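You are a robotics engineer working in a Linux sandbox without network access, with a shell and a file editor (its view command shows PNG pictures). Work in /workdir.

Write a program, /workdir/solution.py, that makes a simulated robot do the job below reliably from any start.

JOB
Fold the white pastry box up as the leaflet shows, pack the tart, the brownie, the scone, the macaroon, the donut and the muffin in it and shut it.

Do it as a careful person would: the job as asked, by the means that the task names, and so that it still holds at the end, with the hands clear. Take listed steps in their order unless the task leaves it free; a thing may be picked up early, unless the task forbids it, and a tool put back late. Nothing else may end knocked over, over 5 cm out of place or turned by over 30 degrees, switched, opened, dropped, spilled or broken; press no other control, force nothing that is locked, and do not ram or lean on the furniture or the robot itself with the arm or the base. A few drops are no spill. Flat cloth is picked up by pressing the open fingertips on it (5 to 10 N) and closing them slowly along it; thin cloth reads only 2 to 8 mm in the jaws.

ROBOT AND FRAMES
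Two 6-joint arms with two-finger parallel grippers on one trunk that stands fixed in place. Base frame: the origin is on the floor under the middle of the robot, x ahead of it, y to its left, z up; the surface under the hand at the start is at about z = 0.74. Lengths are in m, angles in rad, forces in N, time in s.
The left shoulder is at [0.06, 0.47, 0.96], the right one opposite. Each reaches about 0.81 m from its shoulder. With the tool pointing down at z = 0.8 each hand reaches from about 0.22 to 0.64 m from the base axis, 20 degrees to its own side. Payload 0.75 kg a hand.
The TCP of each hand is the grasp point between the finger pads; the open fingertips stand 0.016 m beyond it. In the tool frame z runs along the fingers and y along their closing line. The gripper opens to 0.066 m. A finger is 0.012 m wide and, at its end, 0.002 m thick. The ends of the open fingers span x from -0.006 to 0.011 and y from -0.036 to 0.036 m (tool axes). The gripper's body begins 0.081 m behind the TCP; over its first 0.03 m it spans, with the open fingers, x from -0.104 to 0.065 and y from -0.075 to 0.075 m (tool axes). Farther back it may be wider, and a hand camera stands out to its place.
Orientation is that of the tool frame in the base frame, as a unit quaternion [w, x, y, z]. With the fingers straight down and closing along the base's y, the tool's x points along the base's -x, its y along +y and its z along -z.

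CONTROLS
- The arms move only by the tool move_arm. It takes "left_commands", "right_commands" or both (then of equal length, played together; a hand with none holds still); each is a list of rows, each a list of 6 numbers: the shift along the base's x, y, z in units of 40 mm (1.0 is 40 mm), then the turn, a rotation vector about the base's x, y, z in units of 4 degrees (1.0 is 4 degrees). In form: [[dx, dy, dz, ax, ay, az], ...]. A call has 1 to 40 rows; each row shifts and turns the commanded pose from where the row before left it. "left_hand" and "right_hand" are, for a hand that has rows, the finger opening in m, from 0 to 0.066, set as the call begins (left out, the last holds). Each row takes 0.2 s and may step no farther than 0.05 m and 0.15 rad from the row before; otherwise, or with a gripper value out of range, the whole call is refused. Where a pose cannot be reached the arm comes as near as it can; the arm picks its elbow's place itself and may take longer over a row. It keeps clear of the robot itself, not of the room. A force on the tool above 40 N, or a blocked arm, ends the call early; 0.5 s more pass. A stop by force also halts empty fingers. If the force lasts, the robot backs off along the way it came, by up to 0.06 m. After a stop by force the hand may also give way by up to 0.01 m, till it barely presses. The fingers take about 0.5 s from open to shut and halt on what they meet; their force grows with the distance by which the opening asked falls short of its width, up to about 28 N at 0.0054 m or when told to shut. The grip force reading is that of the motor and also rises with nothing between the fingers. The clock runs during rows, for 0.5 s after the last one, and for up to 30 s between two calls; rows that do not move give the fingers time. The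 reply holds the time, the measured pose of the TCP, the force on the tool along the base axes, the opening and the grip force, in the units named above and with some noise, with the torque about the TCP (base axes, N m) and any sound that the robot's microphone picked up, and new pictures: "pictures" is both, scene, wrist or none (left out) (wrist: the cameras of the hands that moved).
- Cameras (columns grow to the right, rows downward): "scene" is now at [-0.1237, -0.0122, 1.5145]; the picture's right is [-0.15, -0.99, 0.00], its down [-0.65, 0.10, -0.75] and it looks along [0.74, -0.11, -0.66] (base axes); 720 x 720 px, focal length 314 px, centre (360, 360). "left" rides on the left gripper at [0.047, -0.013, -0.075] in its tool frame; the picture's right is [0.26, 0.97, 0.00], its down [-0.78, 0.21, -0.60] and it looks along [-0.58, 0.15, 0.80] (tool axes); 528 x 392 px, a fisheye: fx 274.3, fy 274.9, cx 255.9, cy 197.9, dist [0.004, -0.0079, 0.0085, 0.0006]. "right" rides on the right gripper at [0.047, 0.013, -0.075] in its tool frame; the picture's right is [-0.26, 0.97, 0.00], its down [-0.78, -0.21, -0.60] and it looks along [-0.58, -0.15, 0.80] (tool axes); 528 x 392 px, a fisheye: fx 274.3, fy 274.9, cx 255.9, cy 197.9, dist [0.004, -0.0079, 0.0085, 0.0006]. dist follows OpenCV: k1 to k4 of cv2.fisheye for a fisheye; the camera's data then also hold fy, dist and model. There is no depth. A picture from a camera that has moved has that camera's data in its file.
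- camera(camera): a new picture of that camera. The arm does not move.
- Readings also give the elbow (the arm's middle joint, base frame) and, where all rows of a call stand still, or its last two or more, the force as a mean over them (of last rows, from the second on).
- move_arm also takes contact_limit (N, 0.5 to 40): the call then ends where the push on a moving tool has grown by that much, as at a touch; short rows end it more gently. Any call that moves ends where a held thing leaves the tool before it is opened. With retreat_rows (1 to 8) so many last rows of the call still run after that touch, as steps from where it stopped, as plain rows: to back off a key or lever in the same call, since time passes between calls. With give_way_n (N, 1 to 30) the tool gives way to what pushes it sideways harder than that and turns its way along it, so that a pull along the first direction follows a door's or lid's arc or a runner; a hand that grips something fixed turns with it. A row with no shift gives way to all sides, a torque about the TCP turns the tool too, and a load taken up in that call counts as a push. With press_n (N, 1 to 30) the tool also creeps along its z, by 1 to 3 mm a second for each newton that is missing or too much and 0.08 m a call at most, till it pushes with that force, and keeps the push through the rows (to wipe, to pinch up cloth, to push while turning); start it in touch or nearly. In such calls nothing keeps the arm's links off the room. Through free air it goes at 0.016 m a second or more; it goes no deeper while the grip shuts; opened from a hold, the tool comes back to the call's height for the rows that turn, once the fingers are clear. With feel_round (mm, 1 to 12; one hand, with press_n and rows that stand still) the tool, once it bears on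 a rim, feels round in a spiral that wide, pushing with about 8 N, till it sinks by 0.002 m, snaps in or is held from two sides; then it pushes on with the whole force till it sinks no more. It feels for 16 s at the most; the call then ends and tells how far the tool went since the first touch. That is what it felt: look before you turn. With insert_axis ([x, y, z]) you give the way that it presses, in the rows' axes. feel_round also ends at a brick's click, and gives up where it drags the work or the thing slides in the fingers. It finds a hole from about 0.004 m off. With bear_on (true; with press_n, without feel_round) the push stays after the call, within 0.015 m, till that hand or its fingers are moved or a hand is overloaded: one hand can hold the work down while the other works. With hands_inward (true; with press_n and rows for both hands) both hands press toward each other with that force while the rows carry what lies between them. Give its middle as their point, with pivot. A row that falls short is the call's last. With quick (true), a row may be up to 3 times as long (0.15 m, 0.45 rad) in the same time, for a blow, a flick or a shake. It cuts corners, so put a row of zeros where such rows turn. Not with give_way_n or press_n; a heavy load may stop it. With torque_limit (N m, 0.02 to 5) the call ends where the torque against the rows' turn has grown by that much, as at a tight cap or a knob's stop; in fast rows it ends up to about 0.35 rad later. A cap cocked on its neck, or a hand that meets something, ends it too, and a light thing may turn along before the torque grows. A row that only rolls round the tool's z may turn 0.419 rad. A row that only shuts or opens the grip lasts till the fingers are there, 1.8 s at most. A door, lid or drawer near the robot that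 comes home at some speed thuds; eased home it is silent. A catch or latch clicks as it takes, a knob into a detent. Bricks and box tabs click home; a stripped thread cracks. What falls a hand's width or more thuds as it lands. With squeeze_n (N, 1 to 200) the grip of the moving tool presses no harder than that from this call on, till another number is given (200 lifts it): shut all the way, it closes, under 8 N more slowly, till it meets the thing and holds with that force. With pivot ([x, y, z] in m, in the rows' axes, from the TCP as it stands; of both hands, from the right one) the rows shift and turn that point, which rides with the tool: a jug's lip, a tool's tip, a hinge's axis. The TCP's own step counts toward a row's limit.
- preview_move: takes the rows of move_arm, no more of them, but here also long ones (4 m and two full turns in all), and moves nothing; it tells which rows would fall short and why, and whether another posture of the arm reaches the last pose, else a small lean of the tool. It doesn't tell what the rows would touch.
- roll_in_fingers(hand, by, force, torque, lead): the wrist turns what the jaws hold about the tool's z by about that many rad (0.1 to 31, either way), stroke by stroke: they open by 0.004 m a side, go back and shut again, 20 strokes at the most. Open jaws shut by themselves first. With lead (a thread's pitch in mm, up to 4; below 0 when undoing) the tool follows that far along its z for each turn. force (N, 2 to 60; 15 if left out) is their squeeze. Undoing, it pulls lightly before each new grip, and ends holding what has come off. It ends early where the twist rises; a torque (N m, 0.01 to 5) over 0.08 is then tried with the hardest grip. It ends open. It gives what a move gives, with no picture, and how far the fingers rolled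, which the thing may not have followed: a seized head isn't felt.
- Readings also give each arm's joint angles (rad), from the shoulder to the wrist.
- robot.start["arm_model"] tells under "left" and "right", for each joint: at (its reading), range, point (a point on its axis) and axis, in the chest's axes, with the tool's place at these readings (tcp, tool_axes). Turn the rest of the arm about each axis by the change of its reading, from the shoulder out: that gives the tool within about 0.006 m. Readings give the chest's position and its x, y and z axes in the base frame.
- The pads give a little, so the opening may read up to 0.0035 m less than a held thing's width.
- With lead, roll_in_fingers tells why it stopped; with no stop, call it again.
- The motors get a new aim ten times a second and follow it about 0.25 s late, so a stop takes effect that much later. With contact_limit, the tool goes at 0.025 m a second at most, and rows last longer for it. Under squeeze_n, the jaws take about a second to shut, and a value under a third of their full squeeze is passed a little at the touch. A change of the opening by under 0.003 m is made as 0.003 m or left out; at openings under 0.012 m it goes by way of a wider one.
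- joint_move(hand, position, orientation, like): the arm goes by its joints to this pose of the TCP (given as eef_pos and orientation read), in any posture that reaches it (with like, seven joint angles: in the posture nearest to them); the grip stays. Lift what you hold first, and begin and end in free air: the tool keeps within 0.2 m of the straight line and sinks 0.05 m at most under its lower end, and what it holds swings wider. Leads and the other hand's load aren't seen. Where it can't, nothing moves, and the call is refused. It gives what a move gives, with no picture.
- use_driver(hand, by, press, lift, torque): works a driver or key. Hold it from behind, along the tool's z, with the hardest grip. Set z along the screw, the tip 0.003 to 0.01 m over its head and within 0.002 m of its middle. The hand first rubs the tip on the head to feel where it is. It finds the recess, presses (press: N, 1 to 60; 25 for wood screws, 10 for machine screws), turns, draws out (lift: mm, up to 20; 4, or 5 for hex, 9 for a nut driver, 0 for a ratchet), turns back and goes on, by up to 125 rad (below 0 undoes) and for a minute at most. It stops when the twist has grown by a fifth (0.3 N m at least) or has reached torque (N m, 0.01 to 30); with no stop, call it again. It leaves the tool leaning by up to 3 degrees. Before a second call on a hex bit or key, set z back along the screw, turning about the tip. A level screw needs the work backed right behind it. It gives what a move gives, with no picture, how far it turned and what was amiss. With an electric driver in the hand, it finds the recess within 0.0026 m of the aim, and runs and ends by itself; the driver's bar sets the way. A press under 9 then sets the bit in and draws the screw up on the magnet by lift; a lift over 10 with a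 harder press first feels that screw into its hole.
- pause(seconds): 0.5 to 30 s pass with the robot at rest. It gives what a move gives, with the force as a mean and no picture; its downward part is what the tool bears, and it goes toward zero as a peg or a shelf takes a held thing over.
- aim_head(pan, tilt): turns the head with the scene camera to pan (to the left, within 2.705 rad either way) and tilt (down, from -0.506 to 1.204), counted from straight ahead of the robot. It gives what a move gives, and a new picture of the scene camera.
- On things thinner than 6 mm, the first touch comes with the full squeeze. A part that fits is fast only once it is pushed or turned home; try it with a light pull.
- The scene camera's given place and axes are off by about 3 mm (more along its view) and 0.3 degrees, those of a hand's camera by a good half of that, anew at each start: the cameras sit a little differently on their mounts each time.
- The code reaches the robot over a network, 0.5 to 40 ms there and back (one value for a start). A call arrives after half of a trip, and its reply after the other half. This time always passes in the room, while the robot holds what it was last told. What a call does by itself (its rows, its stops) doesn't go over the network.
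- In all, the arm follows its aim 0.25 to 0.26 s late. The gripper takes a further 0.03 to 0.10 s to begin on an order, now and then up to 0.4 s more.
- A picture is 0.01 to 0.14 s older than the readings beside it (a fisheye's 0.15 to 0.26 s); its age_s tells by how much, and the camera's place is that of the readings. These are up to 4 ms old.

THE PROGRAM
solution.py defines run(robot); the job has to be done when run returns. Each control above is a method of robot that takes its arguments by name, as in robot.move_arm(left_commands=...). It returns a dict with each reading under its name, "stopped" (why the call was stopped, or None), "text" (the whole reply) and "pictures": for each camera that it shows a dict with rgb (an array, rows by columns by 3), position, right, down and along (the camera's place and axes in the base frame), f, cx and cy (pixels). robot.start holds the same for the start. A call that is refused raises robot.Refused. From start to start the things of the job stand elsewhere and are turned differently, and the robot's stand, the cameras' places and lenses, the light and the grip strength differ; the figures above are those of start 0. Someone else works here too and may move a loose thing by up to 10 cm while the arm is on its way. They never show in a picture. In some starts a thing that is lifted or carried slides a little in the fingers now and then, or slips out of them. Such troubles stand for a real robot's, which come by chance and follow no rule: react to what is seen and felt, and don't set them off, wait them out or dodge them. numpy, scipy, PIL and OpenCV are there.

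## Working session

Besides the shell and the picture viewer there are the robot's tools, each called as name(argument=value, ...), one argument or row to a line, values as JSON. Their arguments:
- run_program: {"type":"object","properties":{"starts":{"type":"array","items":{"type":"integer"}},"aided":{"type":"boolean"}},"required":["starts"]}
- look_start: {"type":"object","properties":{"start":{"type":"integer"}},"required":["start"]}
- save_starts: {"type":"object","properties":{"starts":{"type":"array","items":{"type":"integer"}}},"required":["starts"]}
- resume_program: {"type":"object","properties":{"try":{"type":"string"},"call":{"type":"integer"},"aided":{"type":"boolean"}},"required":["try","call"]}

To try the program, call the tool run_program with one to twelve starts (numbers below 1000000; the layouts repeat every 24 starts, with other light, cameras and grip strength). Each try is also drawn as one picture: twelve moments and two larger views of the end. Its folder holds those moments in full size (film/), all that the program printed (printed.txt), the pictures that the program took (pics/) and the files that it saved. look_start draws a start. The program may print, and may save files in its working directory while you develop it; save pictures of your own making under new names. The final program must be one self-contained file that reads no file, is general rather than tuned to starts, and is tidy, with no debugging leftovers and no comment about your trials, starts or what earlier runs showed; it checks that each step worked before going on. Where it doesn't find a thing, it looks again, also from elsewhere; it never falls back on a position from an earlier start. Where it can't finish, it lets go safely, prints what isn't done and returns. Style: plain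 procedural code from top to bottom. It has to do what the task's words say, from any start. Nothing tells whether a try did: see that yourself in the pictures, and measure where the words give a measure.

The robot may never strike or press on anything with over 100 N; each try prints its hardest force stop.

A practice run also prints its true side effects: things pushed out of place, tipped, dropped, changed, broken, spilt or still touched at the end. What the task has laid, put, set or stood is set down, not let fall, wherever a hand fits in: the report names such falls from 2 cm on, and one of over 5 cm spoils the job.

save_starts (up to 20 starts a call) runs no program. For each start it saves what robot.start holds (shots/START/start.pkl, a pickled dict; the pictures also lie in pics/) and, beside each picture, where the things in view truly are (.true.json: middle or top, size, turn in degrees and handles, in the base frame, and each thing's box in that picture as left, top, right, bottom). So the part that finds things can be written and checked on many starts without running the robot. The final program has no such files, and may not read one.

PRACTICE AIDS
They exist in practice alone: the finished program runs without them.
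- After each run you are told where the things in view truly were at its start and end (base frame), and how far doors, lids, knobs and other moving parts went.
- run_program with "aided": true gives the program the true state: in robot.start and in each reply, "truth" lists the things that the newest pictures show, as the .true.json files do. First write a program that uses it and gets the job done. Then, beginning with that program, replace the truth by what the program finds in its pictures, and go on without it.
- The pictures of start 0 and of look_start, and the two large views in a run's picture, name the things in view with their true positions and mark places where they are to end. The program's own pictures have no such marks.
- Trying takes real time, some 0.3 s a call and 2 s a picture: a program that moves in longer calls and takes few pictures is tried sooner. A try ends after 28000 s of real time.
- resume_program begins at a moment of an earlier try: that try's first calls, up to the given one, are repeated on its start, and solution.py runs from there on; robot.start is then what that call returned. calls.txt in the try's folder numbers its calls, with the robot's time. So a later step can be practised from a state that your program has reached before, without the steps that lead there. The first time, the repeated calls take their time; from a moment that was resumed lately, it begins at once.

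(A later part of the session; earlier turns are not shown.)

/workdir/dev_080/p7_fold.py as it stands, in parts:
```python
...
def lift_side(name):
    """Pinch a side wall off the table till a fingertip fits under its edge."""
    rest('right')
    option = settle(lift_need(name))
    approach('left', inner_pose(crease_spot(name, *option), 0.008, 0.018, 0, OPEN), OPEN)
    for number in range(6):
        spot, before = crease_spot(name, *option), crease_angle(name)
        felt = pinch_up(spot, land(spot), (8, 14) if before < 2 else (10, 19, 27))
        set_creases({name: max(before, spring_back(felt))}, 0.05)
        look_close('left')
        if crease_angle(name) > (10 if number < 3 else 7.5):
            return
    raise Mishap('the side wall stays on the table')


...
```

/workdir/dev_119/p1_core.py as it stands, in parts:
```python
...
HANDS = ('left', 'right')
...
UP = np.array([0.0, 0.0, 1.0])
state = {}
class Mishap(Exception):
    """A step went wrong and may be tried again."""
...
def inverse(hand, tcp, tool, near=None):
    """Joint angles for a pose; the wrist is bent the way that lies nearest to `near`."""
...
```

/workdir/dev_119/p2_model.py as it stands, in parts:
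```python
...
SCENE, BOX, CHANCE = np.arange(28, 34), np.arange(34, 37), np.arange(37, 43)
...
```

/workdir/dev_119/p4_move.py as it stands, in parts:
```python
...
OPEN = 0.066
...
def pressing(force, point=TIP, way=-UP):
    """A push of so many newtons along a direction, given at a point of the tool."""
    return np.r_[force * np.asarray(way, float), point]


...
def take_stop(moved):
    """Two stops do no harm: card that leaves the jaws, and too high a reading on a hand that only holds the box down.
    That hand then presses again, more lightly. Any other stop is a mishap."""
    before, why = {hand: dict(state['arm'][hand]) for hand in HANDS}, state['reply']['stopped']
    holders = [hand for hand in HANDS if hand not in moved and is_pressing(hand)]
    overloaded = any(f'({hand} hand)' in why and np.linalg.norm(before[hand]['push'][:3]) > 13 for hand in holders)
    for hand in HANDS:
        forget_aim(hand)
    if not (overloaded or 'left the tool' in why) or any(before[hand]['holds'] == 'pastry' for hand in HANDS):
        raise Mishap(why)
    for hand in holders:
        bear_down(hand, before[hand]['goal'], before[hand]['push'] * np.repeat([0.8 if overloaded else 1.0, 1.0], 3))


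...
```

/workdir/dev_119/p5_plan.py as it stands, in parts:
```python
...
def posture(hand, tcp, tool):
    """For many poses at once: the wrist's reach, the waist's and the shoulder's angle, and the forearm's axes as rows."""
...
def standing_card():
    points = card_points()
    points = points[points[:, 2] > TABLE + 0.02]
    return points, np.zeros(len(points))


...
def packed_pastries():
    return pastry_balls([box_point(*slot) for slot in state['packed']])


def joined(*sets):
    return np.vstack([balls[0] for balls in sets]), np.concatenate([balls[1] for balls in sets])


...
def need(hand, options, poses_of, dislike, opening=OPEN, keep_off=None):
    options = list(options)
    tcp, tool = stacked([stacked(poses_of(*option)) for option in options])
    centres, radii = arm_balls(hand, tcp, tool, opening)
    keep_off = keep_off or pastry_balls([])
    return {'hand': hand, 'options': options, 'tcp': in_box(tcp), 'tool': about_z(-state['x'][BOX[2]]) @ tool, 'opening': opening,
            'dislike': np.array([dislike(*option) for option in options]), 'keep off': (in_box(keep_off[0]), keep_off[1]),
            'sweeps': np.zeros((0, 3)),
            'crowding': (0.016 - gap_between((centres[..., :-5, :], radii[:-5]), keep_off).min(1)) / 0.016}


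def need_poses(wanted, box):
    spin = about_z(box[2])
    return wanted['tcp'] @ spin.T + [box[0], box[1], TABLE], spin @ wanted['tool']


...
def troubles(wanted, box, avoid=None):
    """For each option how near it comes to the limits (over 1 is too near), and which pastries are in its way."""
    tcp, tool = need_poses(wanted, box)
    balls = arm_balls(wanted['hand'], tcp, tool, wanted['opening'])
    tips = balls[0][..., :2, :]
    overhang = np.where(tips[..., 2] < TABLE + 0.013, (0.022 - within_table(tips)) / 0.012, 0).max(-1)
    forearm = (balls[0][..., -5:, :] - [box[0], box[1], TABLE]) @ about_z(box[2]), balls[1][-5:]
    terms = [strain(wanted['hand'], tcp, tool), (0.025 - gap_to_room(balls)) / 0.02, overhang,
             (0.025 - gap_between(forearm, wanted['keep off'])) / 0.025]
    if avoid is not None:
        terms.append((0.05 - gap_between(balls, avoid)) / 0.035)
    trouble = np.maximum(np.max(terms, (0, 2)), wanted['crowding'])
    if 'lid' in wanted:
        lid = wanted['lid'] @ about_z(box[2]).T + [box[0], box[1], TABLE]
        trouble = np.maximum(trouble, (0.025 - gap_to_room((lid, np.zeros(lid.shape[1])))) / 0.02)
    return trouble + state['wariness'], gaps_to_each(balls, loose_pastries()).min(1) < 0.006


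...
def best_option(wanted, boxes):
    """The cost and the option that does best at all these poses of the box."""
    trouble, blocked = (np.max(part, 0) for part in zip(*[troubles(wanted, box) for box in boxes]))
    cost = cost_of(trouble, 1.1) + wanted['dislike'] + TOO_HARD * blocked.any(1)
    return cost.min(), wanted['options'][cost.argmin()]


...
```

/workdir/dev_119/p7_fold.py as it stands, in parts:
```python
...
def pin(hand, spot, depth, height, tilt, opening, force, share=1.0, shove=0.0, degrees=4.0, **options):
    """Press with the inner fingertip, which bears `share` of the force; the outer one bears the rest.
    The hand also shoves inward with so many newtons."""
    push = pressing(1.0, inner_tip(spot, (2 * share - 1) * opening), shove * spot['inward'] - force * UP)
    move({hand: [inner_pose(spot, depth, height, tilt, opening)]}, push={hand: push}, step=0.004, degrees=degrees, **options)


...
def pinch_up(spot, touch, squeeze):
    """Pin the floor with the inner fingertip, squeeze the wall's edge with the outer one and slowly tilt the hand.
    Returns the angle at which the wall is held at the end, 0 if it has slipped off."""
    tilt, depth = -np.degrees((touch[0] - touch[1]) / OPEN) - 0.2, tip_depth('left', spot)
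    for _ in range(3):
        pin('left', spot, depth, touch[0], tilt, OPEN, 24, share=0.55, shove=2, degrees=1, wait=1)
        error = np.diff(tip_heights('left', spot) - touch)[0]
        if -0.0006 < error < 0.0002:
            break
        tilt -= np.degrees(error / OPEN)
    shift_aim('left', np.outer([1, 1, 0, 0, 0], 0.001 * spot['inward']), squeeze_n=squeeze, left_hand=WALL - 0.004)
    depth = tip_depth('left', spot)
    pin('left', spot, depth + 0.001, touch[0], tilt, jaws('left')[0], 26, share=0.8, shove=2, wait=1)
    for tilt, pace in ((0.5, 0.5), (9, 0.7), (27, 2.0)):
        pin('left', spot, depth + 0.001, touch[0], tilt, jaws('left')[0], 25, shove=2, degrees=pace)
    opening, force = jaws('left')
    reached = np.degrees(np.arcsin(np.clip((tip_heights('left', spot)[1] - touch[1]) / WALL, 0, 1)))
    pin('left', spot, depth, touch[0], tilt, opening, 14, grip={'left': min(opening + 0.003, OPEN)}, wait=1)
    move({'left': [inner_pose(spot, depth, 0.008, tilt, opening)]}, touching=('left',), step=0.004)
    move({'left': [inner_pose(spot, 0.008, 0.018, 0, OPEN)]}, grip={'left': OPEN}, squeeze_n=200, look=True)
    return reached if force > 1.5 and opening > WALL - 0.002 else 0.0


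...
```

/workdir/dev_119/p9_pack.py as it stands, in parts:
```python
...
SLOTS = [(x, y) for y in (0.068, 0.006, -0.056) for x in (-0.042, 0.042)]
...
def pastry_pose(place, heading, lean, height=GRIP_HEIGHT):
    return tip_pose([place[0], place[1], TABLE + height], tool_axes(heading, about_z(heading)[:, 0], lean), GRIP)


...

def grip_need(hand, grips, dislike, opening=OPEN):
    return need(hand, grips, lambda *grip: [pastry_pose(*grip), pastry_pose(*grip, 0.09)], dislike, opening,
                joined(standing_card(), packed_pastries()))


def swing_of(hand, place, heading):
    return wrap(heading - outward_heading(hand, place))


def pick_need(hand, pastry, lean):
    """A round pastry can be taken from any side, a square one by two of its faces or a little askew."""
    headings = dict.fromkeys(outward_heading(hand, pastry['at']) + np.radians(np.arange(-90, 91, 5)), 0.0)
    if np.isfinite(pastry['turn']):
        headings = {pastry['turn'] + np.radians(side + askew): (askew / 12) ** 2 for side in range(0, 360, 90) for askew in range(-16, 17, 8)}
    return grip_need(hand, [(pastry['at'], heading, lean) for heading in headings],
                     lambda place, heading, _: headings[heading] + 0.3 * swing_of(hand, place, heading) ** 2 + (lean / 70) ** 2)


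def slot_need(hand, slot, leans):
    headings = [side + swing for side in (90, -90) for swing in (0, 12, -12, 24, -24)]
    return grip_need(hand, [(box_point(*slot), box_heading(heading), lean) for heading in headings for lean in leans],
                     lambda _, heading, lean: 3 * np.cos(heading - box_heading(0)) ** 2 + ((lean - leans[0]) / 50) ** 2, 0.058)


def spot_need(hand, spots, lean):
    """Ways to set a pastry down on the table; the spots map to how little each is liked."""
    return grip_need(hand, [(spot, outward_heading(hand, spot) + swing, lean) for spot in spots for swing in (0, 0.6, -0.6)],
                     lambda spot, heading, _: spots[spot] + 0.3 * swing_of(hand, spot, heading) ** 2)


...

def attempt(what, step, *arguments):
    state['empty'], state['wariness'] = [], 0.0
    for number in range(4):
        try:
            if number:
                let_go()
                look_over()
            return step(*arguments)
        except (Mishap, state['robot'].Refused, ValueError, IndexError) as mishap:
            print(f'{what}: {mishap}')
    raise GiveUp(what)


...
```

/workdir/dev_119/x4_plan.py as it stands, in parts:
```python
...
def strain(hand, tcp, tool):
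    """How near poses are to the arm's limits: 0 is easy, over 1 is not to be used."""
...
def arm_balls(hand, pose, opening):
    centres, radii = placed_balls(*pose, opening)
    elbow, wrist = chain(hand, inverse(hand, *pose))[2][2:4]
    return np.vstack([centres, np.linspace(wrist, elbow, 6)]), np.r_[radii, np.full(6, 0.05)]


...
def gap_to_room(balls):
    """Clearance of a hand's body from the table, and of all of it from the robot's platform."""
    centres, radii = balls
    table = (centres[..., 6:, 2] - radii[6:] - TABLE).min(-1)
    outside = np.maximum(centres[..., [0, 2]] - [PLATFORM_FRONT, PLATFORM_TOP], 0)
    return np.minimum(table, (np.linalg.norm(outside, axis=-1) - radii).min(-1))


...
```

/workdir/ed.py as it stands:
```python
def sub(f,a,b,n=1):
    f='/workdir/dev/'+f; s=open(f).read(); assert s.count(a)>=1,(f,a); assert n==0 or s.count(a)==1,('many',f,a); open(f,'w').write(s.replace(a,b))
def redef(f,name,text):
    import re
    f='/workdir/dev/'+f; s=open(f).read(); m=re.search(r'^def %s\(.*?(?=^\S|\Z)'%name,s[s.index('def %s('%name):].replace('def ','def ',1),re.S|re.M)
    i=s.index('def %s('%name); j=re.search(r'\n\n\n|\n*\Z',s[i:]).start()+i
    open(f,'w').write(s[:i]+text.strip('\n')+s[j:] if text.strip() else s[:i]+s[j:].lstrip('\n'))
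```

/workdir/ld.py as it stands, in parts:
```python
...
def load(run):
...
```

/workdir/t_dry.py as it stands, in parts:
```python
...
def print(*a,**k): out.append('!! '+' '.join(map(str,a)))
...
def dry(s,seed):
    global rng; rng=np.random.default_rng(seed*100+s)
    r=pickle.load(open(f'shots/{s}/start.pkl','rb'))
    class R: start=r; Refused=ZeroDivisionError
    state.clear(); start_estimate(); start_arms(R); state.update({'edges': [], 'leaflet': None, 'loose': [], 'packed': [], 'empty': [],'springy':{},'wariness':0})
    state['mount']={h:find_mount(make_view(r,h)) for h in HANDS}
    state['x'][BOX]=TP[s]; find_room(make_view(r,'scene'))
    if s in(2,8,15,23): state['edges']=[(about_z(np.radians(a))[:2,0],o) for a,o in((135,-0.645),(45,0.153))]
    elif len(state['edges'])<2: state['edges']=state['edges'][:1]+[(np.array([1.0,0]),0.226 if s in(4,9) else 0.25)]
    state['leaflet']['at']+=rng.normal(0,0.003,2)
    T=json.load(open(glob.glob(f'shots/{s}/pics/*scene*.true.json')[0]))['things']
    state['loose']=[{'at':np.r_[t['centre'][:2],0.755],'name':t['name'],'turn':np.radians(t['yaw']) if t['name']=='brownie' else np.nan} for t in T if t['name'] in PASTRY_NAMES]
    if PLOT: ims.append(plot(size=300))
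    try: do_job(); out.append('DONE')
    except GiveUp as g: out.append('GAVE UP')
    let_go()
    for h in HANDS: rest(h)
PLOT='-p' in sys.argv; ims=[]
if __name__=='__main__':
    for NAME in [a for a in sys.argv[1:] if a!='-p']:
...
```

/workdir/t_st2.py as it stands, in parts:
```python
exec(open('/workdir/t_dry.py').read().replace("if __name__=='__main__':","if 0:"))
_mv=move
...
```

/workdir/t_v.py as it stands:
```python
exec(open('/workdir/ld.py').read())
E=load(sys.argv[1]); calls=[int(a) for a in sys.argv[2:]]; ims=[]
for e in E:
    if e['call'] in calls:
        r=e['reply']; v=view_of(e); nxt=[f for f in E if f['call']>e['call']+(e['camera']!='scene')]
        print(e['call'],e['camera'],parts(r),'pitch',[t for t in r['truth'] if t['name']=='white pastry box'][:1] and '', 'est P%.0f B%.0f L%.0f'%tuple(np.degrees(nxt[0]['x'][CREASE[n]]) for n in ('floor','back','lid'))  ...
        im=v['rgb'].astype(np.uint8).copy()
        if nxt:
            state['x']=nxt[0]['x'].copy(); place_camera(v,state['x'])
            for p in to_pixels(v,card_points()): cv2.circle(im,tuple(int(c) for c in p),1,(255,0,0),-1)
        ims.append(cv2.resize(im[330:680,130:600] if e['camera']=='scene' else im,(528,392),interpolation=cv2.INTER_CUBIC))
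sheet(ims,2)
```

```bash
cd /workdir && cat > t_br.py <<'E'
exec(open('/workdir/t_dry.py').read().replace("if __name__=='__main__':","if 0:"))
state.update(pickle.load(open('/tmp/dry_15:1_lambdaforpacking.pkl','rb')))
state['x'][BOX]=[0.411,-0.018,np.radians(3)]; state['packed']=SLOTS[:3]+SLOTS[4:]
p={'at':np.array([0.64,-0.049,0.755]),'turn':np.radians(-144),'name':'brownie'}; state['loose']=[]
np.set_printoptions(precision=2)
for lean in (30,35,40,45,50,55,60):
    w=pick_need('right',p,lean); t,b=troubles(w,state['x'][BOX]); k=t.argmin(); tcp,tool=need_poses(w,state['x'][BOX])
    q=inverse('right',tcp[k,0],tool[k,0])
    sys.stdout.write('%d trouble %.2f crowd %.2f strain %s swing %.0f reach %s q %s room %s\n'%(lean,t[k],w['crowding'][k],strain('right',tcp,tool)[k],np.degrees(swing_of('right',*w['options'][k][:2])),posture('right',tcp[k],tool[k])[0],np.degrees(q).round(),gap_to_room(arm_balls('right',tcp[k],tool[k],OPEN))))
    sys.stdout.write('    slot %s\n'%best_option(slot_need('right',SLOTS[3],[lean]),[state['x'][BOX]])[0])
# map of best trouble for round / worst-case square
for x in np.arange(0.70,0.5,-0.02):
    row=[]
    for y in np.arange(0.04,-0.3,-0.03):
        ts=[]
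        for turn_ in (np.nan,0,0.4,0.8,1.2):
            p={'at':np.array([x,y,0.755]),'turn':turn_}
            ts.append(min(troubles(pick_need('right',p,l),state['x'][BOX])[0].min() for l in (20,30,35,40,45,50)))
        row.append('%3.0f/%3.0f'%(min(ts[0]*100,999),min(max(ts)*100,999)))
    sys.stdout.write('%.2f %s\n'%(x,' '.join(row)))
E
python t_br.py; grep -n "^WRIST_TO_TCP\|WRIST_TO_TCP =" dev/p1*.py; grep -n "pin(" dev/p*.py | cut -c1-150 | sed -n '12,30p'
```

```text
30 trouble 2.42 crowd -2.08 strain [2.42 1.86] swing 16 reach [0.62 0.63] q [ 34.  81.  12.  11.  59. -22.] room [0.05 0.12]
    slot 0.7847398913454113
35 trouble 2.47 crowd -2.90 strain [2.47 2.43] swing 74 reach [0.7 0.7] q [ 27.  81.  12.  35.  83. -86.] room [0.04 0.11]
    slot 0.7944178011251601
40 trouble 1.57 crowd -0.72 strain [1.57 0.99] swing 0 reach [0.59 0.59] q [36. 71. 36.  0. 33. -0.] room [0.04 0.11]
    slot 1.157618763937995
45 trouble 1.27 crowd -0.40 strain [1.27 0.8 ] swing 0 reach [0.58 0.58] q [36. 68. 45.  0. 23. -0.] room [0.04 0.11]
    slot 8.09732534688636
50 trouble 1.11 crowd -0.17 strain [1.11 0.75] swing 0 reach [0.57 0.57] q [36. 66. 51.  0. 13. -0.] room [0.03 0.1 ]
    slot 9.04871214195763
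55 trouble 1.21 crowd 0.69 strain [1.21 0.64] swing -16 reach [0.57 0.56] q [ 41.  67.  52. -65.  18.  76.] room [0.02 0.09]
    slot 9.168068930577295
60 trouble 1.20 crowd 1.04 strain [1.2  0.78] swing -16 reach [0.56 0.55] q [ 41.  67.  55. -91.  18. 102.] room [0.01 0.08]
    slot 8.313262958702447
0.70 254/257 247/247 240/240 240/240 231/238 159/230 119/174  96/141  80/112  66/ 81  54/ 57  46/ 49
0.68 247/253 240/245 240/240 227/236 154/200 112/150  91/118  75/ 95  56/ 76  46/ 49  36/ 37  28/ 35
0.66 240/247 240/240 232/238 153/192 109/137  86/104  67/ 78  51/ 59  38/ 43  28/ 31  17/ 28  11/ 20
0.64 240/240 236/240 159/218 110/139  84/ 95  64/ 67  49/ 49  35/ 36  22/ 31  12/ 23   1/ 15   0/ 16
0.62 240/241 171/230 115/179  86/133  64/103  47/ 54  30/ 35  16/ 25   5/ 17   0/ 28   0/ 22   0/  8
0.60 192/233 133/198 105/154  72/115  49/ 89  39/ 54  15/ 20   2/ 15   0/ 25   0/ 12   0/  0   0/  0
0.58 171/230 131/148 101/129  71/113  52/ 81  43/ 70  12/ 47   0/ 18   0/  5   0/  0   0/  0   0/  0
0.56 157/182 144/160 119/142  90/129  64/108  44/ 98  25/ 57   0/ 34   0/  0   0/  0   0/  5   0/  0
0.54  89/159  89/120  89/118  68/107  62/104  61/ 78   0/ 52   0/ 10   0/  0   0/  0   0/  0   0/  0
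0.52  80/110  48/ 95  41/ 85  52/ 61  45/114  48/ 75   0/ 57   0/  0   0/  0   0/  0   0/  0   0/  0
67:UPPER_ARM, ELBOW_BEND, FOREARM, WRIST_TO_TCP = 0.30594, 0.1974, 0.3, 0.1998
dev/p8_lid.py:129:    pin('left', spot, depth, 0.0, tilt, opening, 4, wait=2)
dev/p8_lid.py:131:        pin('left', spot, depth - 0.006, 0.0, tilt, opening, 6, grip={'left': opening}, wait=1)
```

```bash
cd /workdir && python - <<'E'
import pickle
r=pickle.load(open('shots/0/start.pkl','rb'))
m=r['arm_model']['right']
print(m if not isinstance(m,dict) else {k:(v if k!='joints' else [j['range'] for j in v]) for k,v in m.items()})
E
grep -n "best_option(" dev/p*.py | cut -c1-160; grep -n "pin(\|pressing(" dev/p6_hold.py dev/p7_fold.py | cut -c1-170 | tail -14; grep -n "wariness" dev/p*.py | cut -c1-140
```

```text
{'at': [0.59062, -0.01396, 0.0, 1.78355, 0.0, 1.38282, 0.58835], 'range': [[-3.05433, 3.05433], [-1.81514, 1.22173], [0.0, 0.0], [0.03491, 3.10669], [-3.05433, 3.05433], [-1.8326, 2.19911], [-3.05433, 3.05433]], 'point': [[0.06, -0.47, -0.048], [0.06, -0.47, 0.0], [0.06, -0.47, 0.0], [0.106, -0.4392, 0.3008], [0.2688, -0.33, 0.2613], [0.3502, -0.2754, 0.2416], [0.3493, -0.2761, 0.1368]], 'axis': [[0.0, 0.0, 1.0], [-0.5568, 0.8306, 0.0], [0.0, 0.0, 0.0], [-0.5568, 0.8306, 0.0], [0.8143, 0.5459, -0.1975], [-0.5568, 0.8306, 0.0001], [-0.009, -0.0059, -0.9999]], 'slides': [False, False, False, False, False, False, False], 'tcp': [0.3485, -0.2766, 0.0418], 'tool_axes': [[-1.0, -0.0014, 0.0082], [-0.0014, 1.0, -0.0059], [-0.0082, -0.0059, -0.9999]]}
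dev/p5_plan.py:191:def best_option(wanted, boxes):
dev/p6_hold.py:181:    return standing_walls() and any(best_option(wall_need(hand), [state['x'][BOX]])[0] < TOO_HARD for hand in HANDS)
dev/p6_hold.py:215:            cost, option, hand = min((*best_option(needs[hand], path), hand) for hand in HANDS)
dev/p9_pack.py:180:        cost, start = best_option(pick_need(hand, pastry, lean), [state['x'][BOX]])
dev/p9_pack.py:181:        more, end = best_option(target_need(hand, lean), [state['x'][BOX]]) if cost < TOO_HARD else (np.inf, None)
dev/p7_fold.py:82:    pin('left', spot, 0.008, 0.0, 2, OPEN, 10, wait=1)
dev/p7_fold.py:85:    pin('left', spot, 0.008, 0.004, -4.5, OPEN, 8, share=0, wait=1)
dev/p7_fold.py:88:        pin('left', spot, aim, 0.004, -4.5, OPEN, 8, share=0, shove=shove, wait=1)
dev/p7_fold.py:99:        pin('left', spot, depth, touch[0], tilt, OPEN, 24, share=0.55, shove=2, degrees=1, wait=1)
dev/p7_fold.py:106:    pin('left', spot, depth + 0.001, touch[0], tilt, jaws('left')[0], 26, share=0.8, shove=2, wait=1)
dev/p7_fold.py:108:        pin('left', spot, depth + 0.001, touch[0], tilt, jaws('left')[0], 25, shove=2, degrees=pace)
dev/p7_fold.py:111:    pin('left', spot, depth, touch[0], tilt, opening, 14, grip={'left': min(opening + 0.003, OPEN)}, wait=1)
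dev/p7_fold.py:157:    move({'left': [(tcp - 0.009 * spot['inward'], tool)]}, push={'left': pressing(2, finger)}, step=0.006, wait=1)
dev/p7_fold.py:158:    move({'left': [(tcp, tool)]}, push={'left': pressing(5, finger, spot['inward'])}, step=0.003, wait=1)
dev/p7_fold.py:160:    move({'left': rising}, push={'left': pressing(4, finger, spot['inward'])}, step=0.012)
dev/p7_fold.py:168:        move({'left': [sweep_pose(spot, angle, 0.011, tilt)]}, push={'left': pressing(25, finger)}, wait=8)
dev/p7_fold.py:327:    move({'right': poses[2:-2]}, push={'right': pressing(2, inner_tip(spot, -opening), spot['inward'])}, step=0.008, wait=8)
dev/p7_fold.py:352:    move({'right': [outer_pose(spot, -0.0012, 0.008, 0, 0.007)]}, push={'right': pressing(2 * squeeze)}, step=0.002, wait=3)
dev/p7_fold.py:360:        push = pressing(2.5, inner_tip(spot, opening), spot['inward'] if height > 0.07 else -UP)
dev/p4_move.py:161:                    state['wariness'] += 0.15
dev/p5_plan.py:156:    return trouble + state['wariness'], gaps_to_each(balls, loose_pastries()).min(1) < 0.006
dev/p9_pack.py:398:    state['empty'], state['wariness'] = [], 0.0
```

```bash
cd /workdir && python - <<'E'
from ed import *
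sub('p5_plan.py',"'sweeps': np.zeros((0, 3)),\n","'sweeps': np.zeros((0, 3)), 'stretch': 1.0,\n")
sub('p5_plan.py',"terms = [strain(wanted['hand'], tcp, tool), (0.025","terms = [strain(wanted['hand'], tcp, tool) / wanted['stretch'], (0.025")
redef('p9_pack.py','grip_need','''def grip_need(hand, grips, dislike, stretch, opening=OPEN):
    """The arm may stretch farther to take a pastry than to set one down, so that it can always take that one up again."""
    wanted = need(hand, grips, lambda *grip: [pastry_pose(*grip), pastry_pose(*grip, 0.09)], dislike, opening,
                  joined(standing_card(), packed_pastries()))
    return dict(wanted, stretch=stretch)
''')
sub('p9_pack.py',"swing_of(hand, place, heading) ** 2 + (lean / 70) ** 2)","swing_of(hand, place, heading) ** 2 + (lean / 70) ** 2, 1.15)")
sub('p9_pack.py',"((lean - leans[0]) / 50) ** 2, 0.058)","((lean - leans[0]) / 50) ** 2, 1.0, 0.058)")
sub('p9_pack.py',"spots[spot] + 0.3 * swing_of(hand, spot, heading) ** 2)","spots[spot] + 0.3 * swing_of(hand, spot, heading) ** 2, 0.9)")
sub('p9_pack.py',"    state['empty'], state['wariness'] = [], 0.0\n","    state['empty'], state['wariness'], state['firmest'] = [], 0.0, 26.0\n")
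sub('p4_move.py',"""for hand in HANDS):
        raise Mishap(why)""","""for hand in HANDS):
        state['firmest'] -= 3.5 * ('limit' in why)
        raise Mishap(why)""")
sub('p4_move.py',"That hand then presses again, more lightly. Any other stop is a mishap.","That hand then presses again, more lightly. Any other stop is a mishap; after one by force, the step presses less.")
sub('p7_fold.py',"shove * spot['inward'] - force * UP)","shove * spot['inward'] - min(force, state['firmest']) * UP)")
sub('p7_fold.py',"push={'left': pressing(25, finger)}","push={'left': pressing(state['firmest'] - 1, finger)}")
sub('p7_fold.py',"""        tilt -= np.degrees(error / OPEN)
""","""        tilt -= np.degrees(error / OPEN)
    spare = max(37 - np.linalg.norm(state['reply']['left_ft_force']), -3)
    state['firmest'] = max(18, min(state['firmest'], min(state['firmest'], 24) + spare))
""")
E
python - <<'E'
import pickle,glob,numpy as np
E
sed -n '/^def sweep_over/,/^def fold_side/p' dev/p7_fold.py; sed -n '/^def press_tabs_home/,/^def roll_front/p' dev/p7_fold.py; sed -i "s/'springy':{},'wariness':0})/'springy':{},'wariness':0,'firmest':26})/" t_dry.py
```

```text
def sweep_over(spot, tilt, start):
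    """Get the outer finger under a wall's edge, carry the wall over, press it down and let it spring back.
    Returns whether it went nearly flat."""
    finger, bite = inner_tip(spot, -SWEEP_OPENING), np.clip(WALL * np.sin(np.radians(start)), 0.004, 0.014)
    tcp, tool = sweep_pose(spot, start, bite, tilt)
    move({'left': [(tcp - 0.009 * spot['inward'], tool)]}, push={'left': pressing(2, finger)}, step=0.006, wait=1)
    move({'left': [(tcp, tool)]}, push={'left': pressing(5, finger, spot['inward'])}, step=0.003, wait=1)
    rising = [sweep_pose(spot, angle, bite + 0.002, tilt) for angle in np.arange(start + 8, max(60, start + 9), 8)]
    move({'left': rising}, push={'left': pressing(4, finger, spot['inward'])}, step=0.012)
    poses = [sweep_pose(spot, angle, 0.014, tilt) for angle in range(70, 161, 10)]
    move({'left': poses[int(max(0, start - 55) / 10):]}, touching=('left',), step=0.012)
    for _ in range(10):
        height = tip_heights('left', spot)[1]
        if height < 0.0095:
            break
        angle = 183 - np.degrees(np.arcsin(np.clip((height - 0.002) / 0.042, 0, 1)))
        move({'left': [sweep_pose(spot, angle, 0.011, tilt)]}, push={'left': pressing(state['firmest'] - 1, finger)}, wait=8)
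    flat = tip_heights('left', spot)[1] < 0.014
    move({'left': poses[-2::-1] + [raised(poses[0], 0.09)]}, touching=('left',), step=0.015, look=True)
    return flat


def fold_side(name):
def press_tabs_home(option, squeeze):
    """Squeeze the rolled wall lightly and stroke it downward, so that its tabs slide into their slots."""
    move({'right': [outer_pose(crease_spot('front', *option), -0.009, 0.02, 0, 0.024)]}, grip={'right': 0.024}, squeeze_n=200, step=0.004)
    spot = crease_spot('front', *option)
    move({'right': [outer_pose(spot, -0.0012, 0.02, 0, 0.007)]}, grip={'right': 0.0}, squeeze_n=squeeze, wait=7, touching=('right',))
    move({'right': [outer_pose(spot, -0.0012, 0.008, 0, 0.007)]}, push={'right': pressing(2 * squeeze)}, step=0.002, wait=3)


def roll_over(option):
    """The inner finger rolls the inner wall over the ears while the outer one keeps the front wall upright."""
    approach('right', inner_pose(crease_spot('front', *option), -0.11, 0.085, -30, 0.02), 0.02, height=0.11)
    spot = crease_spot('front', *option)
    for pose, (_, height, _, opening) in zip(roll_poses(spot), ROLL_PATH[:-2]):
        push = pressing(2.5, inner_tip(spot, opening), spot['inward'] if height > 0.07 else -UP)
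        move({'right': [pose]}, grip={'right': opening}, push={'right': push}, step=0.008, wait=1)
    move({'right': roll_poses(spot)[-2:]}, grip={'right': 0.03}, touching=('right',), step=0.004, wait=1)
    for opening in (0.02, 0.012, 0.0):
        move({'right': [outer_pose(spot, -0.002, 0.005, -3, opening)]}, grip={'right': opening}, touching=('right',), wait=5)
    for squeeze in (7, 10, 14):
        if state['clicks'] < 2:
            press_tabs_home(option, squeeze)
    move({'right': [outer_pose(spot, -0.012, height, 0, 0.03) for height in (0.015, 0.03, 0.09)]}, grip={'right': 0.03}, squeeze_n=200,
         touching=('right',), step=0.01)


def roll_front():
```

```bash
cd /workdir && python - <<'E'
from ed import *
sub('p7_fold.py',"""    spare = max(37 - np.linalg.norm(state['reply']['left_ft_force']), -3)
    state['firmest'] = max(18, min(state['firmest'], min(state['firmest'], 24) + spare))
""","""    if np.linalg.norm(state['reply']['left_ft_force']) > 35.5:
        state['firmest'] = min(state['firmest'], 22.5)
""")
E
(OMP_NUM_THREADS=1 nohup python t_dry.py 15:1 2 8 23:1 > o1.txt 2>&1 &); awk '/folding up the other side wall \(/,/folding in the ears \(/' runs/117_start1031/printed.txt | grep -v find_past | cut -c1-190 | head -70
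```

```text
== 146 t=388 folding up the other side wall ('side-',)
    146 settle [ 0. -1.  0.]
    148 look_over 327/346 box(403,182,42.5)
    148 look_close left box(404,183,42.7) s93.3/0.0
    163 pinch_up sq7.5 touch -0.2/-2.5 felt 0 true -9.0 -9.0
    164 look_over 320/341 box(409,190,43.1)
    164 look_close left box(409,190,43.3) s93.5/-1.2
    164 settle [ 0. -1.  0.]
    179 pinch_up sq7.5 touch -0.2/-2.3 felt 0 true -9.0 -9.0
    180 look_over 314/348 box(415,199,44.1)
    180 look_close left box(416,200,44.3) s93.1/-0.8
    180 settle [ 0. -1.  0.]
    196 pinch_up sq9.5 touch -0.1/-2.5 felt 38 true -9.0 -9.0
    197 look_over 278/300 box(422,211,45.2)
    197 look_close left box(423,213,45.3) s93.4/13.9
    200 look_over 285/303 box(422,211,45.2)
    206 hold left [0.7 0.9]
    210 look_over 209/231 box(347,180,43.2)
    210 move_box [342.5 180.   45.2]
    210 settle [  0.1  -1.  -10.  -12. ]
    217 hold right [-0.6 -1. ]
    219 look_over 194/210 box(346,180,43.1)
    219 look_close left box(347,181,43.3) s91.7/14.5
  !! 225 ['stopped in row 3 (left hand): the held thing left the tool; the commanded pose is now the measured one']
    229 judge 2 [-10, 1, 263, 182] box(394,228,41.4) 
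folding up the other side wall: the side wall does not stand
    233 look_over 202/229 box(392,228,41.2)
    240 look_over 262/290 box(393,228,41.4)
    246 hold left [0.7 0.1]
    250 look_over 281/301 box(358,181,37.9)
    252 look_over 301/323 box(358,182,37.8)
    252 look_close left box(358,183,38.1) s91.9/21.2
    254 check_jaws left 0.9/26
    258 look_over 294/315 box(356,179,41.2)
    258 carry_box left ('side+', 0.0, 1, 0) [-2.5 -1.5  3.5] box(356,179,41.2)
    258 move_box [355.  180.   41.4]
    258 settle [  0.1  -1.  -10.  -18. ]
    265 hold right [-0.7 -0.9]
    267 look_over 189/215 box(357,181,41.3)
    267 look_close left box(358,181,41.2) s91.5/20.6
    274 judge 2 [19, 75, 270, 210] box(400,211,35.7) 
folding up the other side wall: the side wall does not stand
    278 look_over 224/254 box(398,211,35.4)
    281 look_over 277/294 box(398,211,35.4)
    283 look_over 273/293 box(398,211,35.4)
    283 look_close left box(403,213,35.6) s96.1/26.3
    285 check_jaws left 1.1/26
    289 look_over 328/344 box(383,184,37.4)
    289 carry_box left ('side+', -0.06, 1, -10) [-18.  -31.4   2.6] box(383,184,37.4)
    289 move_box [380. 180.  38.]
    289 settle [  0.1  -1.  -10.  -18. ]
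    296 hold right [-0.7 -1.3]
    298 look_over 215/249 box(382,184,37.4)
    298 look_close left box(382,186,37.3) s92.2/25.8
    308 judge 0 [238, 125, 103, 113] box(384,184,37.7) 
309 peek cpu 20  box(384,184,37.7)
== 309 t=693 folding in the ears ('back ear-',)
```

```bash
cd /workdir && python t_v.py 117_start1031 219 228 229 267 273 274 298 2>&1 | tail -8; sed -n '/^FRONT_HOLDS/,/^def hold_for/p' dev/p6_hold.py; ./show.sh sweep_pose sweep_need
```

```text
219 scene  pitch [] est P0 B0 L0
228 left  pitch [] est P0 B0 L0
229 scene  pitch [] est P0 B0 L0
267 scene  pitch [] est P0 B0 L0
273 left  pitch [] est P0 B0 L0
274 scene  pitch [] est P0 B0 L0
298 scene  pitch [] est P0 B0 L0
FRONT_HOLDS = [(x, -0.182) for x in (0, 0.03, -0.03, 0.06, -0.06)]
FLOOR_HOLDS = [(x, y) for y in (0.02, 0.045, 0.07) for x in (0, 0.025, -0.025)]
DRAG_HOLDS = [(0, y) for y in (0, 0.03, -0.03, 0.06, -0.06)]


def lowest_corner(tool, y):
    """The corner of a fingertip that meets a level surface first."""
    slope = np.clip(-tool[2, 0] / 0.05, -1, 1)
    return np.array([0.004 + 0.005 * slope, y, 0.016])


def outward_heading(hand, place):
    return np.arctan2(place[1] - SHOULDER[hand][1], place[0] - SHOULDER[hand][0])


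def hold_pose(place, heading, lean):
    """Both open fingertips stand round a place, given in the box frame, and keep inside the blank's front edge."""
    tool = tool_axes(box_heading(heading), about_z(box_heading(heading))[:, 0], lean)
    y = max(place[1], FRONT_LIMIT + abs(np.cos(np.radians(heading))) * OPEN / 2)
    return tip_pose(box_point(place[0], y), tool, lowest_corner(tool, 0.0))


def hold_need(hand, places, moving_card=np.zeros((0, 3))):
    def dislike(place, heading, lean):
        swing = wrap(box_heading(heading) - outward_heading(hand, box_point(*place)))
        return 0.03 * places.index(place) + 0.3 * swing ** 2 + ((lean - 38) / 70) ** 2

    ahead = 15 * round(np.degrees(outward_heading(hand, (0.4, 0.1)) - box_heading(0)) / 15)
    return need(hand, product(places, range(ahead - 75, ahead + 76, 15), (5, 15, 24, 32, 39, 46)), lambda *option: [hold_pose(*option)],
                dislike, OPEN, joined(standing_card(), packed_pastries(), (moving_card, np.full(len(moving_card), 0.004))))


def with_holder(needs, places):
    """The needs of one hand, and the other hand's need to hold the box down meanwhile at one of the places."""
    holder = hold_need(other(needs[0]['hand']), places, moved_points(np.vstack([wanted['sweeps'] for wanted in needs]), state['x'][BOX]))
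    centres, radii = arm_balls(holder['hand'], *need_poses(holder, state['x'][BOX]), OPEN)
    for wanted in needs:
        gaps = [gap_between((centres[:, 0, :-5], radii[:-5]), option_balls(wanted, state['x'][BOX], k)) for k in range(len(wanted['options']))]
        wanted['holder'], wanted['nearness'] = holder, (0.05 - np.array(gaps)) / 0.035
    return needs + [holder]


def turned_pose(pose, pivot, swing):
    return pivot + swing @ (pose[0] - pivot), swing @ pose[1]


def hold(hand, pose, force):
    """Touch down with each fingertip in turn to find the level, then press with both. Returns the levelled pose."""
    make_way(hand, pose)
    travel(hand, (pose[0] + 0.012 * UP, pose[1]), grip={hand: OPEN}, squeeze_n=200)
    middle, axis, touch = pose[0] + pose[1] @ lowest_corner(pose[1], 0.0), np.cross(UP, pose[1][:, 1]), []
    for s in (1, -1):
        corner, (tcp, tool) = lowest_corner(pose[1], s * OPEN / 2), turned_pose(pose, middle, turn(axis, 3.5 * s))
        move({hand: [(tcp + 0.003 * UP, tool)]}, push={hand: pressing(9, corner)}, step=0.004, wait=1)
        touch.append(tip_now(hand, corner)[2])
    pose = turned_pose(pose, middle, turn(axis, np.clip(np.degrees((touch[1] - touch[0]) / OPEN), -3, 3)))
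    move({hand: [(pose[0] + 0.008 * UP, pose[1])]}, touching=(hand,), degrees=2)
    bear_down(hand, pose, pressing(force, lowest_corner(pose[1], 0.0)))
    return pose


def hold_for(wanted, places, force=23):
def sweep_pose(spot, angle, bite, tilt):
    """The outer finger carries a wall at this angle, with the wall's edge `bite` above the fingertip."""
    angle, lean = np.radians(angle), np.radians(min(-tilt, 90 - angle))
    height = max(WALL * np.sin(angle) - bite * np.cos(lean) + CARD, 0.002)
    return outer_pose(spot, bite * np.sin(lean) - WALL * np.cos(angle), height, tilt, SWEEP_OPENING)

def sweep_need(name):
    """The finger is best set near the front, where the other hand holds the box against its push."""
    front = -PANELS[name][2][0]
    wanted = need('left', product(front * np.array([0.075, 0.05, 0.025, 0.0]), (1, -1), range(-40, 41, 10), (-18, -12)),
                  lambda *option: [sweep_pose(crease_spot(name, *option[:3]), angle, 0.012, option[3]) for angle in (0, 90, 150)],
                  lambda offset, finger, lean, tilt: (front * offset / 0.075 - 1) ** 2 * 0.7 + (lean / 55) ** 2 + ((tilt + 18) / 25) ** 2,
                  SWEEP_OPENING)
    return dict(wanted, sweeps=in_box(np.vstack([card_points(name, {name: angle}) for angle in range(30, 166, 15)])))
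```

View /workdir/pics/m.png

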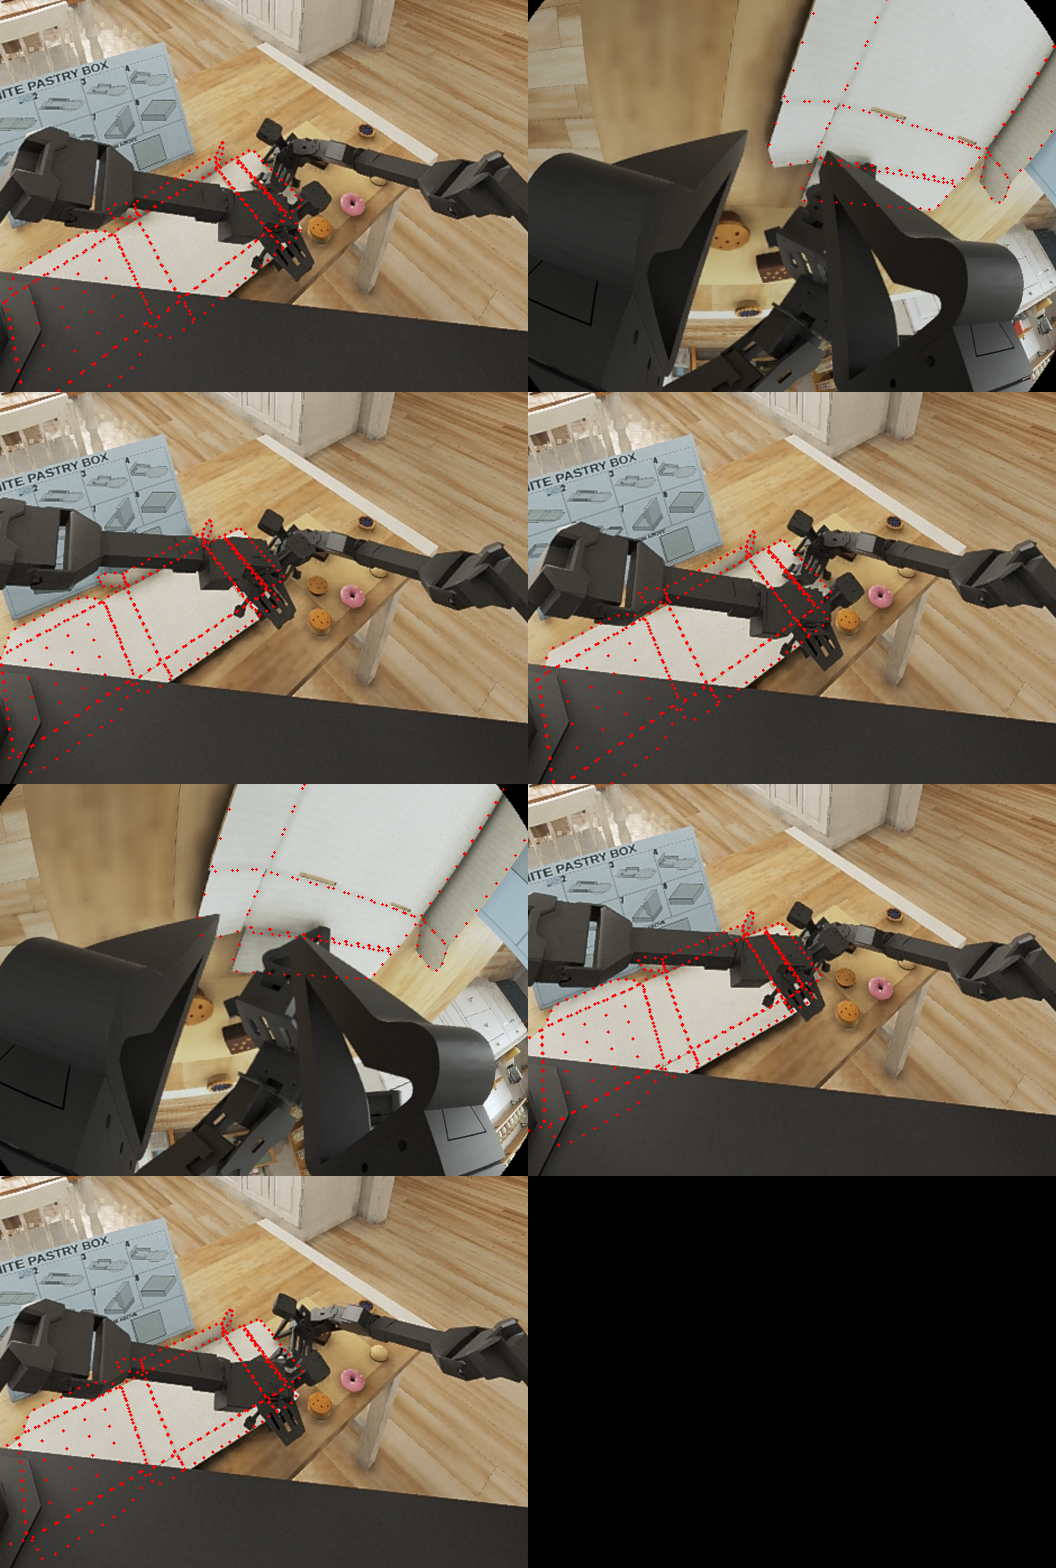

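```bash
cd /workdir && python - <<'E'
from ed import *
sub('p9_pack.py',"    for number in range(4):\n        try:\n            if number:","    for number in range(6):\n        try:\n            if number:")
sub('p9_pack.py',"def attempt(what, step, *arguments):\n","def attempt(what, step, *arguments):\n    \"\"\"Do a step; after a mishap let go, look again and try anew.\"\"\"\n")
E
./mk.sh $(cd dev; ls p[0-9]_*.py); cat > lint.py <<'E'
import ast,re,builtins,collections
src=open('/workdir/solution.py').read(); t=ast.parse(src)
loads=collections.Counter(n.id for n in ast.walk(t) if isinstance(n,ast.Name) and isinstance(n.ctx,ast.Load))
top=[]
for n in t.body:
    if isinstance(n,(ast.FunctionDef,ast.ClassDef)): top.append(n.name)
    elif isinstance(n,ast.Assign): top+=[m.id for x in n.targets for m in ast.walk(x) if isinstance(m,ast.Name)]
    elif isinstance(n,(ast.Import,ast.ImportFrom)): top+=[a.asname or a.name for a in n.names]
print('unused',[n for n in top if not loads[n]]); print('dups',[n for n,c in collections.Counter(top).items() if c>1])
for f in [n for n in t.body if isinstance(n,ast.FunctionDef)]:
    st={n.id for n in ast.walk(f) if isinstance(n,ast.Name) and isinstance(n.ctx,ast.Store)}|{a.arg for n in ast.walk(f) if isinstance(n,ast.arguments) for a in n.args+n.kwonlyargs+[x for x in(n.vararg,n.kwarg) if x]}|{n.name for n in ast.walk(f) if isinstance(n,(ast.FunctionDef,ast.ExceptHandler)) and n is not f and n.name}
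    ld={n.id for n in ast.walk(f) if isinstance(n,ast.Name) and isinstance(n.ctx,ast.Load)}
    if ld-st-set(top)-set(dir(builtins)): print('undefined',f.name,ld-st-set(top)-set(dir(builtins)))
    if st-ld-{'_'}: print('unused local',f.name,st-ld-{'_'})
keys=collections.Counter(re.findall(r"state\['([a-z ]+)'\]",src)); print({k:c for k,c in keys.items() if c<3})
print('long',[(i+1,len(l)) for i,l in enumerate(src.split('\n')) if len(l)>145])
print([l for l in src.split('\n') if re.search(r'(#|""").*\b(run \d|trial|start \d|layout|earlier|debug|TODO)\b|open\(|pickle|truth',l)])
print([l.strip() for l in src.split('\n') if 'print(' in l])
E
python lint.py; sed -n '1,40p' solution.py; sleep 200; cat o1.txt
```

```text
unused ['JOINT_LOW', 'JOINT_HIGH', 'run']
dups []
unused local build_marks {'parent', 'reach', 'crease'}
unused local wall_need {'finger', 'name'}
unused local lift_need {'finger'}
unused local sweep_need {'finger'}
unused local ear_need {'flip'}
unused local squeeze_need {'finger'}
unused local front_need {'finger'}
unused local raise_needs {'flip', 'sign'}
unused local grasp_need {'flip'}
unused local rim_need {'flip'}
unused local flatten_need {'finger'}
{'edges': 2, 'leaflet': 2, 'moved': 2, 'springy': 2, 'held at': 2, 'grasp': 2}
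long []
[]
["print(f'rolling the front wall: {mishap}')", "print(f'while letting go: {mishap}')", "print(f'{what}: {mishap}')", "print('The box is folded, packed and shut.')", "print(f'Not done: {step}, and all that follows it.')", "print(f'The {hand} hand stays where it is: {mishap}')"]
"""Fold the white pastry box, pack the six pastries and shut the lid."""
from itertools import product

import cv2
import numpy as np
from scipy.ndimage import map_coordinates
from scipy.optimize import least_squares
from scipy.spatial.transform import Rotation

HANDS = ('left', 'right')
TABLE = 0.74
CARD = 0.0015
UP = np.array([0.0, 0.0, 1.0])

state = {}


class Mishap(Exception):
    """A step went wrong and may be tried again."""


class GiveUp(Exception):
    """A step cannot be finished; the text says which."""


# ---------------------------------------------------------------- geometry

def turn(axis, degrees):
    return cv2.Rodrigues(unit(axis) * np.radians(degrees))[0]


def about_z(a):
    c, s = np.cos(a), np.sin(a)
    return np.array([[c, -s, 0.0], [s, c, 0.0], [0.0, 0.0, 1.0]])


def about_y(a):
    c, s = np.cos(a), np.sin(a)
    return np.array([[c, 0.0, s], [0.0, 1.0, 0.0], [-s, 0.0, c]])

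15:1 (103s) <a side: maL(46,-5) [331,179,37] <other side: maR(48,-20) doR(54,-27) [404,144,28] 75s <fold_side side-: [420,158,33] [409,138,28] <fold_ear front ear-: [380,118,23] <fold_ear front ear+: [333,101,47] <squeeze_ear back ear-: [391,123,23] <front: [354,135,23] <lid: taR(54,-18) scR(64,-11) [419,-24,8] <packing: [391,-3,7] brR maR taR scR muR doR DONE
   STRAIN carry_pastry/carry_pastry 410; STRAIN find_pastries/rest/travel 166
2 (42s) <a side: doR(61,-22) muL(48,-5) [356,200,37] <other side: scR(28,0) muR(55,-27) [382,122,28] <fold_side side+: [391,123,48] [395,116,33] <fold_ear back ear-: [420,140,43] <fold_ear front ear-: [385,141,33] <fold_ear front ear+: [328,162,48] <squeeze_ear back ear-: [405,120,33] <front: [378,115,27] <lid: taR(63,-13) brR(57,-13) [454,-22,23] <raise_back : [467,18,23] <packing: [428,-19,14] scR maR taR doR muR !! packing the pastries: no hand can take a pastry to the box !! packing the pastries: no hand can take a pastry to the box !! packing the pastries: no hand can take a pastry to the box !! packing the pastries: no hand can take a pastry to the box GAVE UP
   
```

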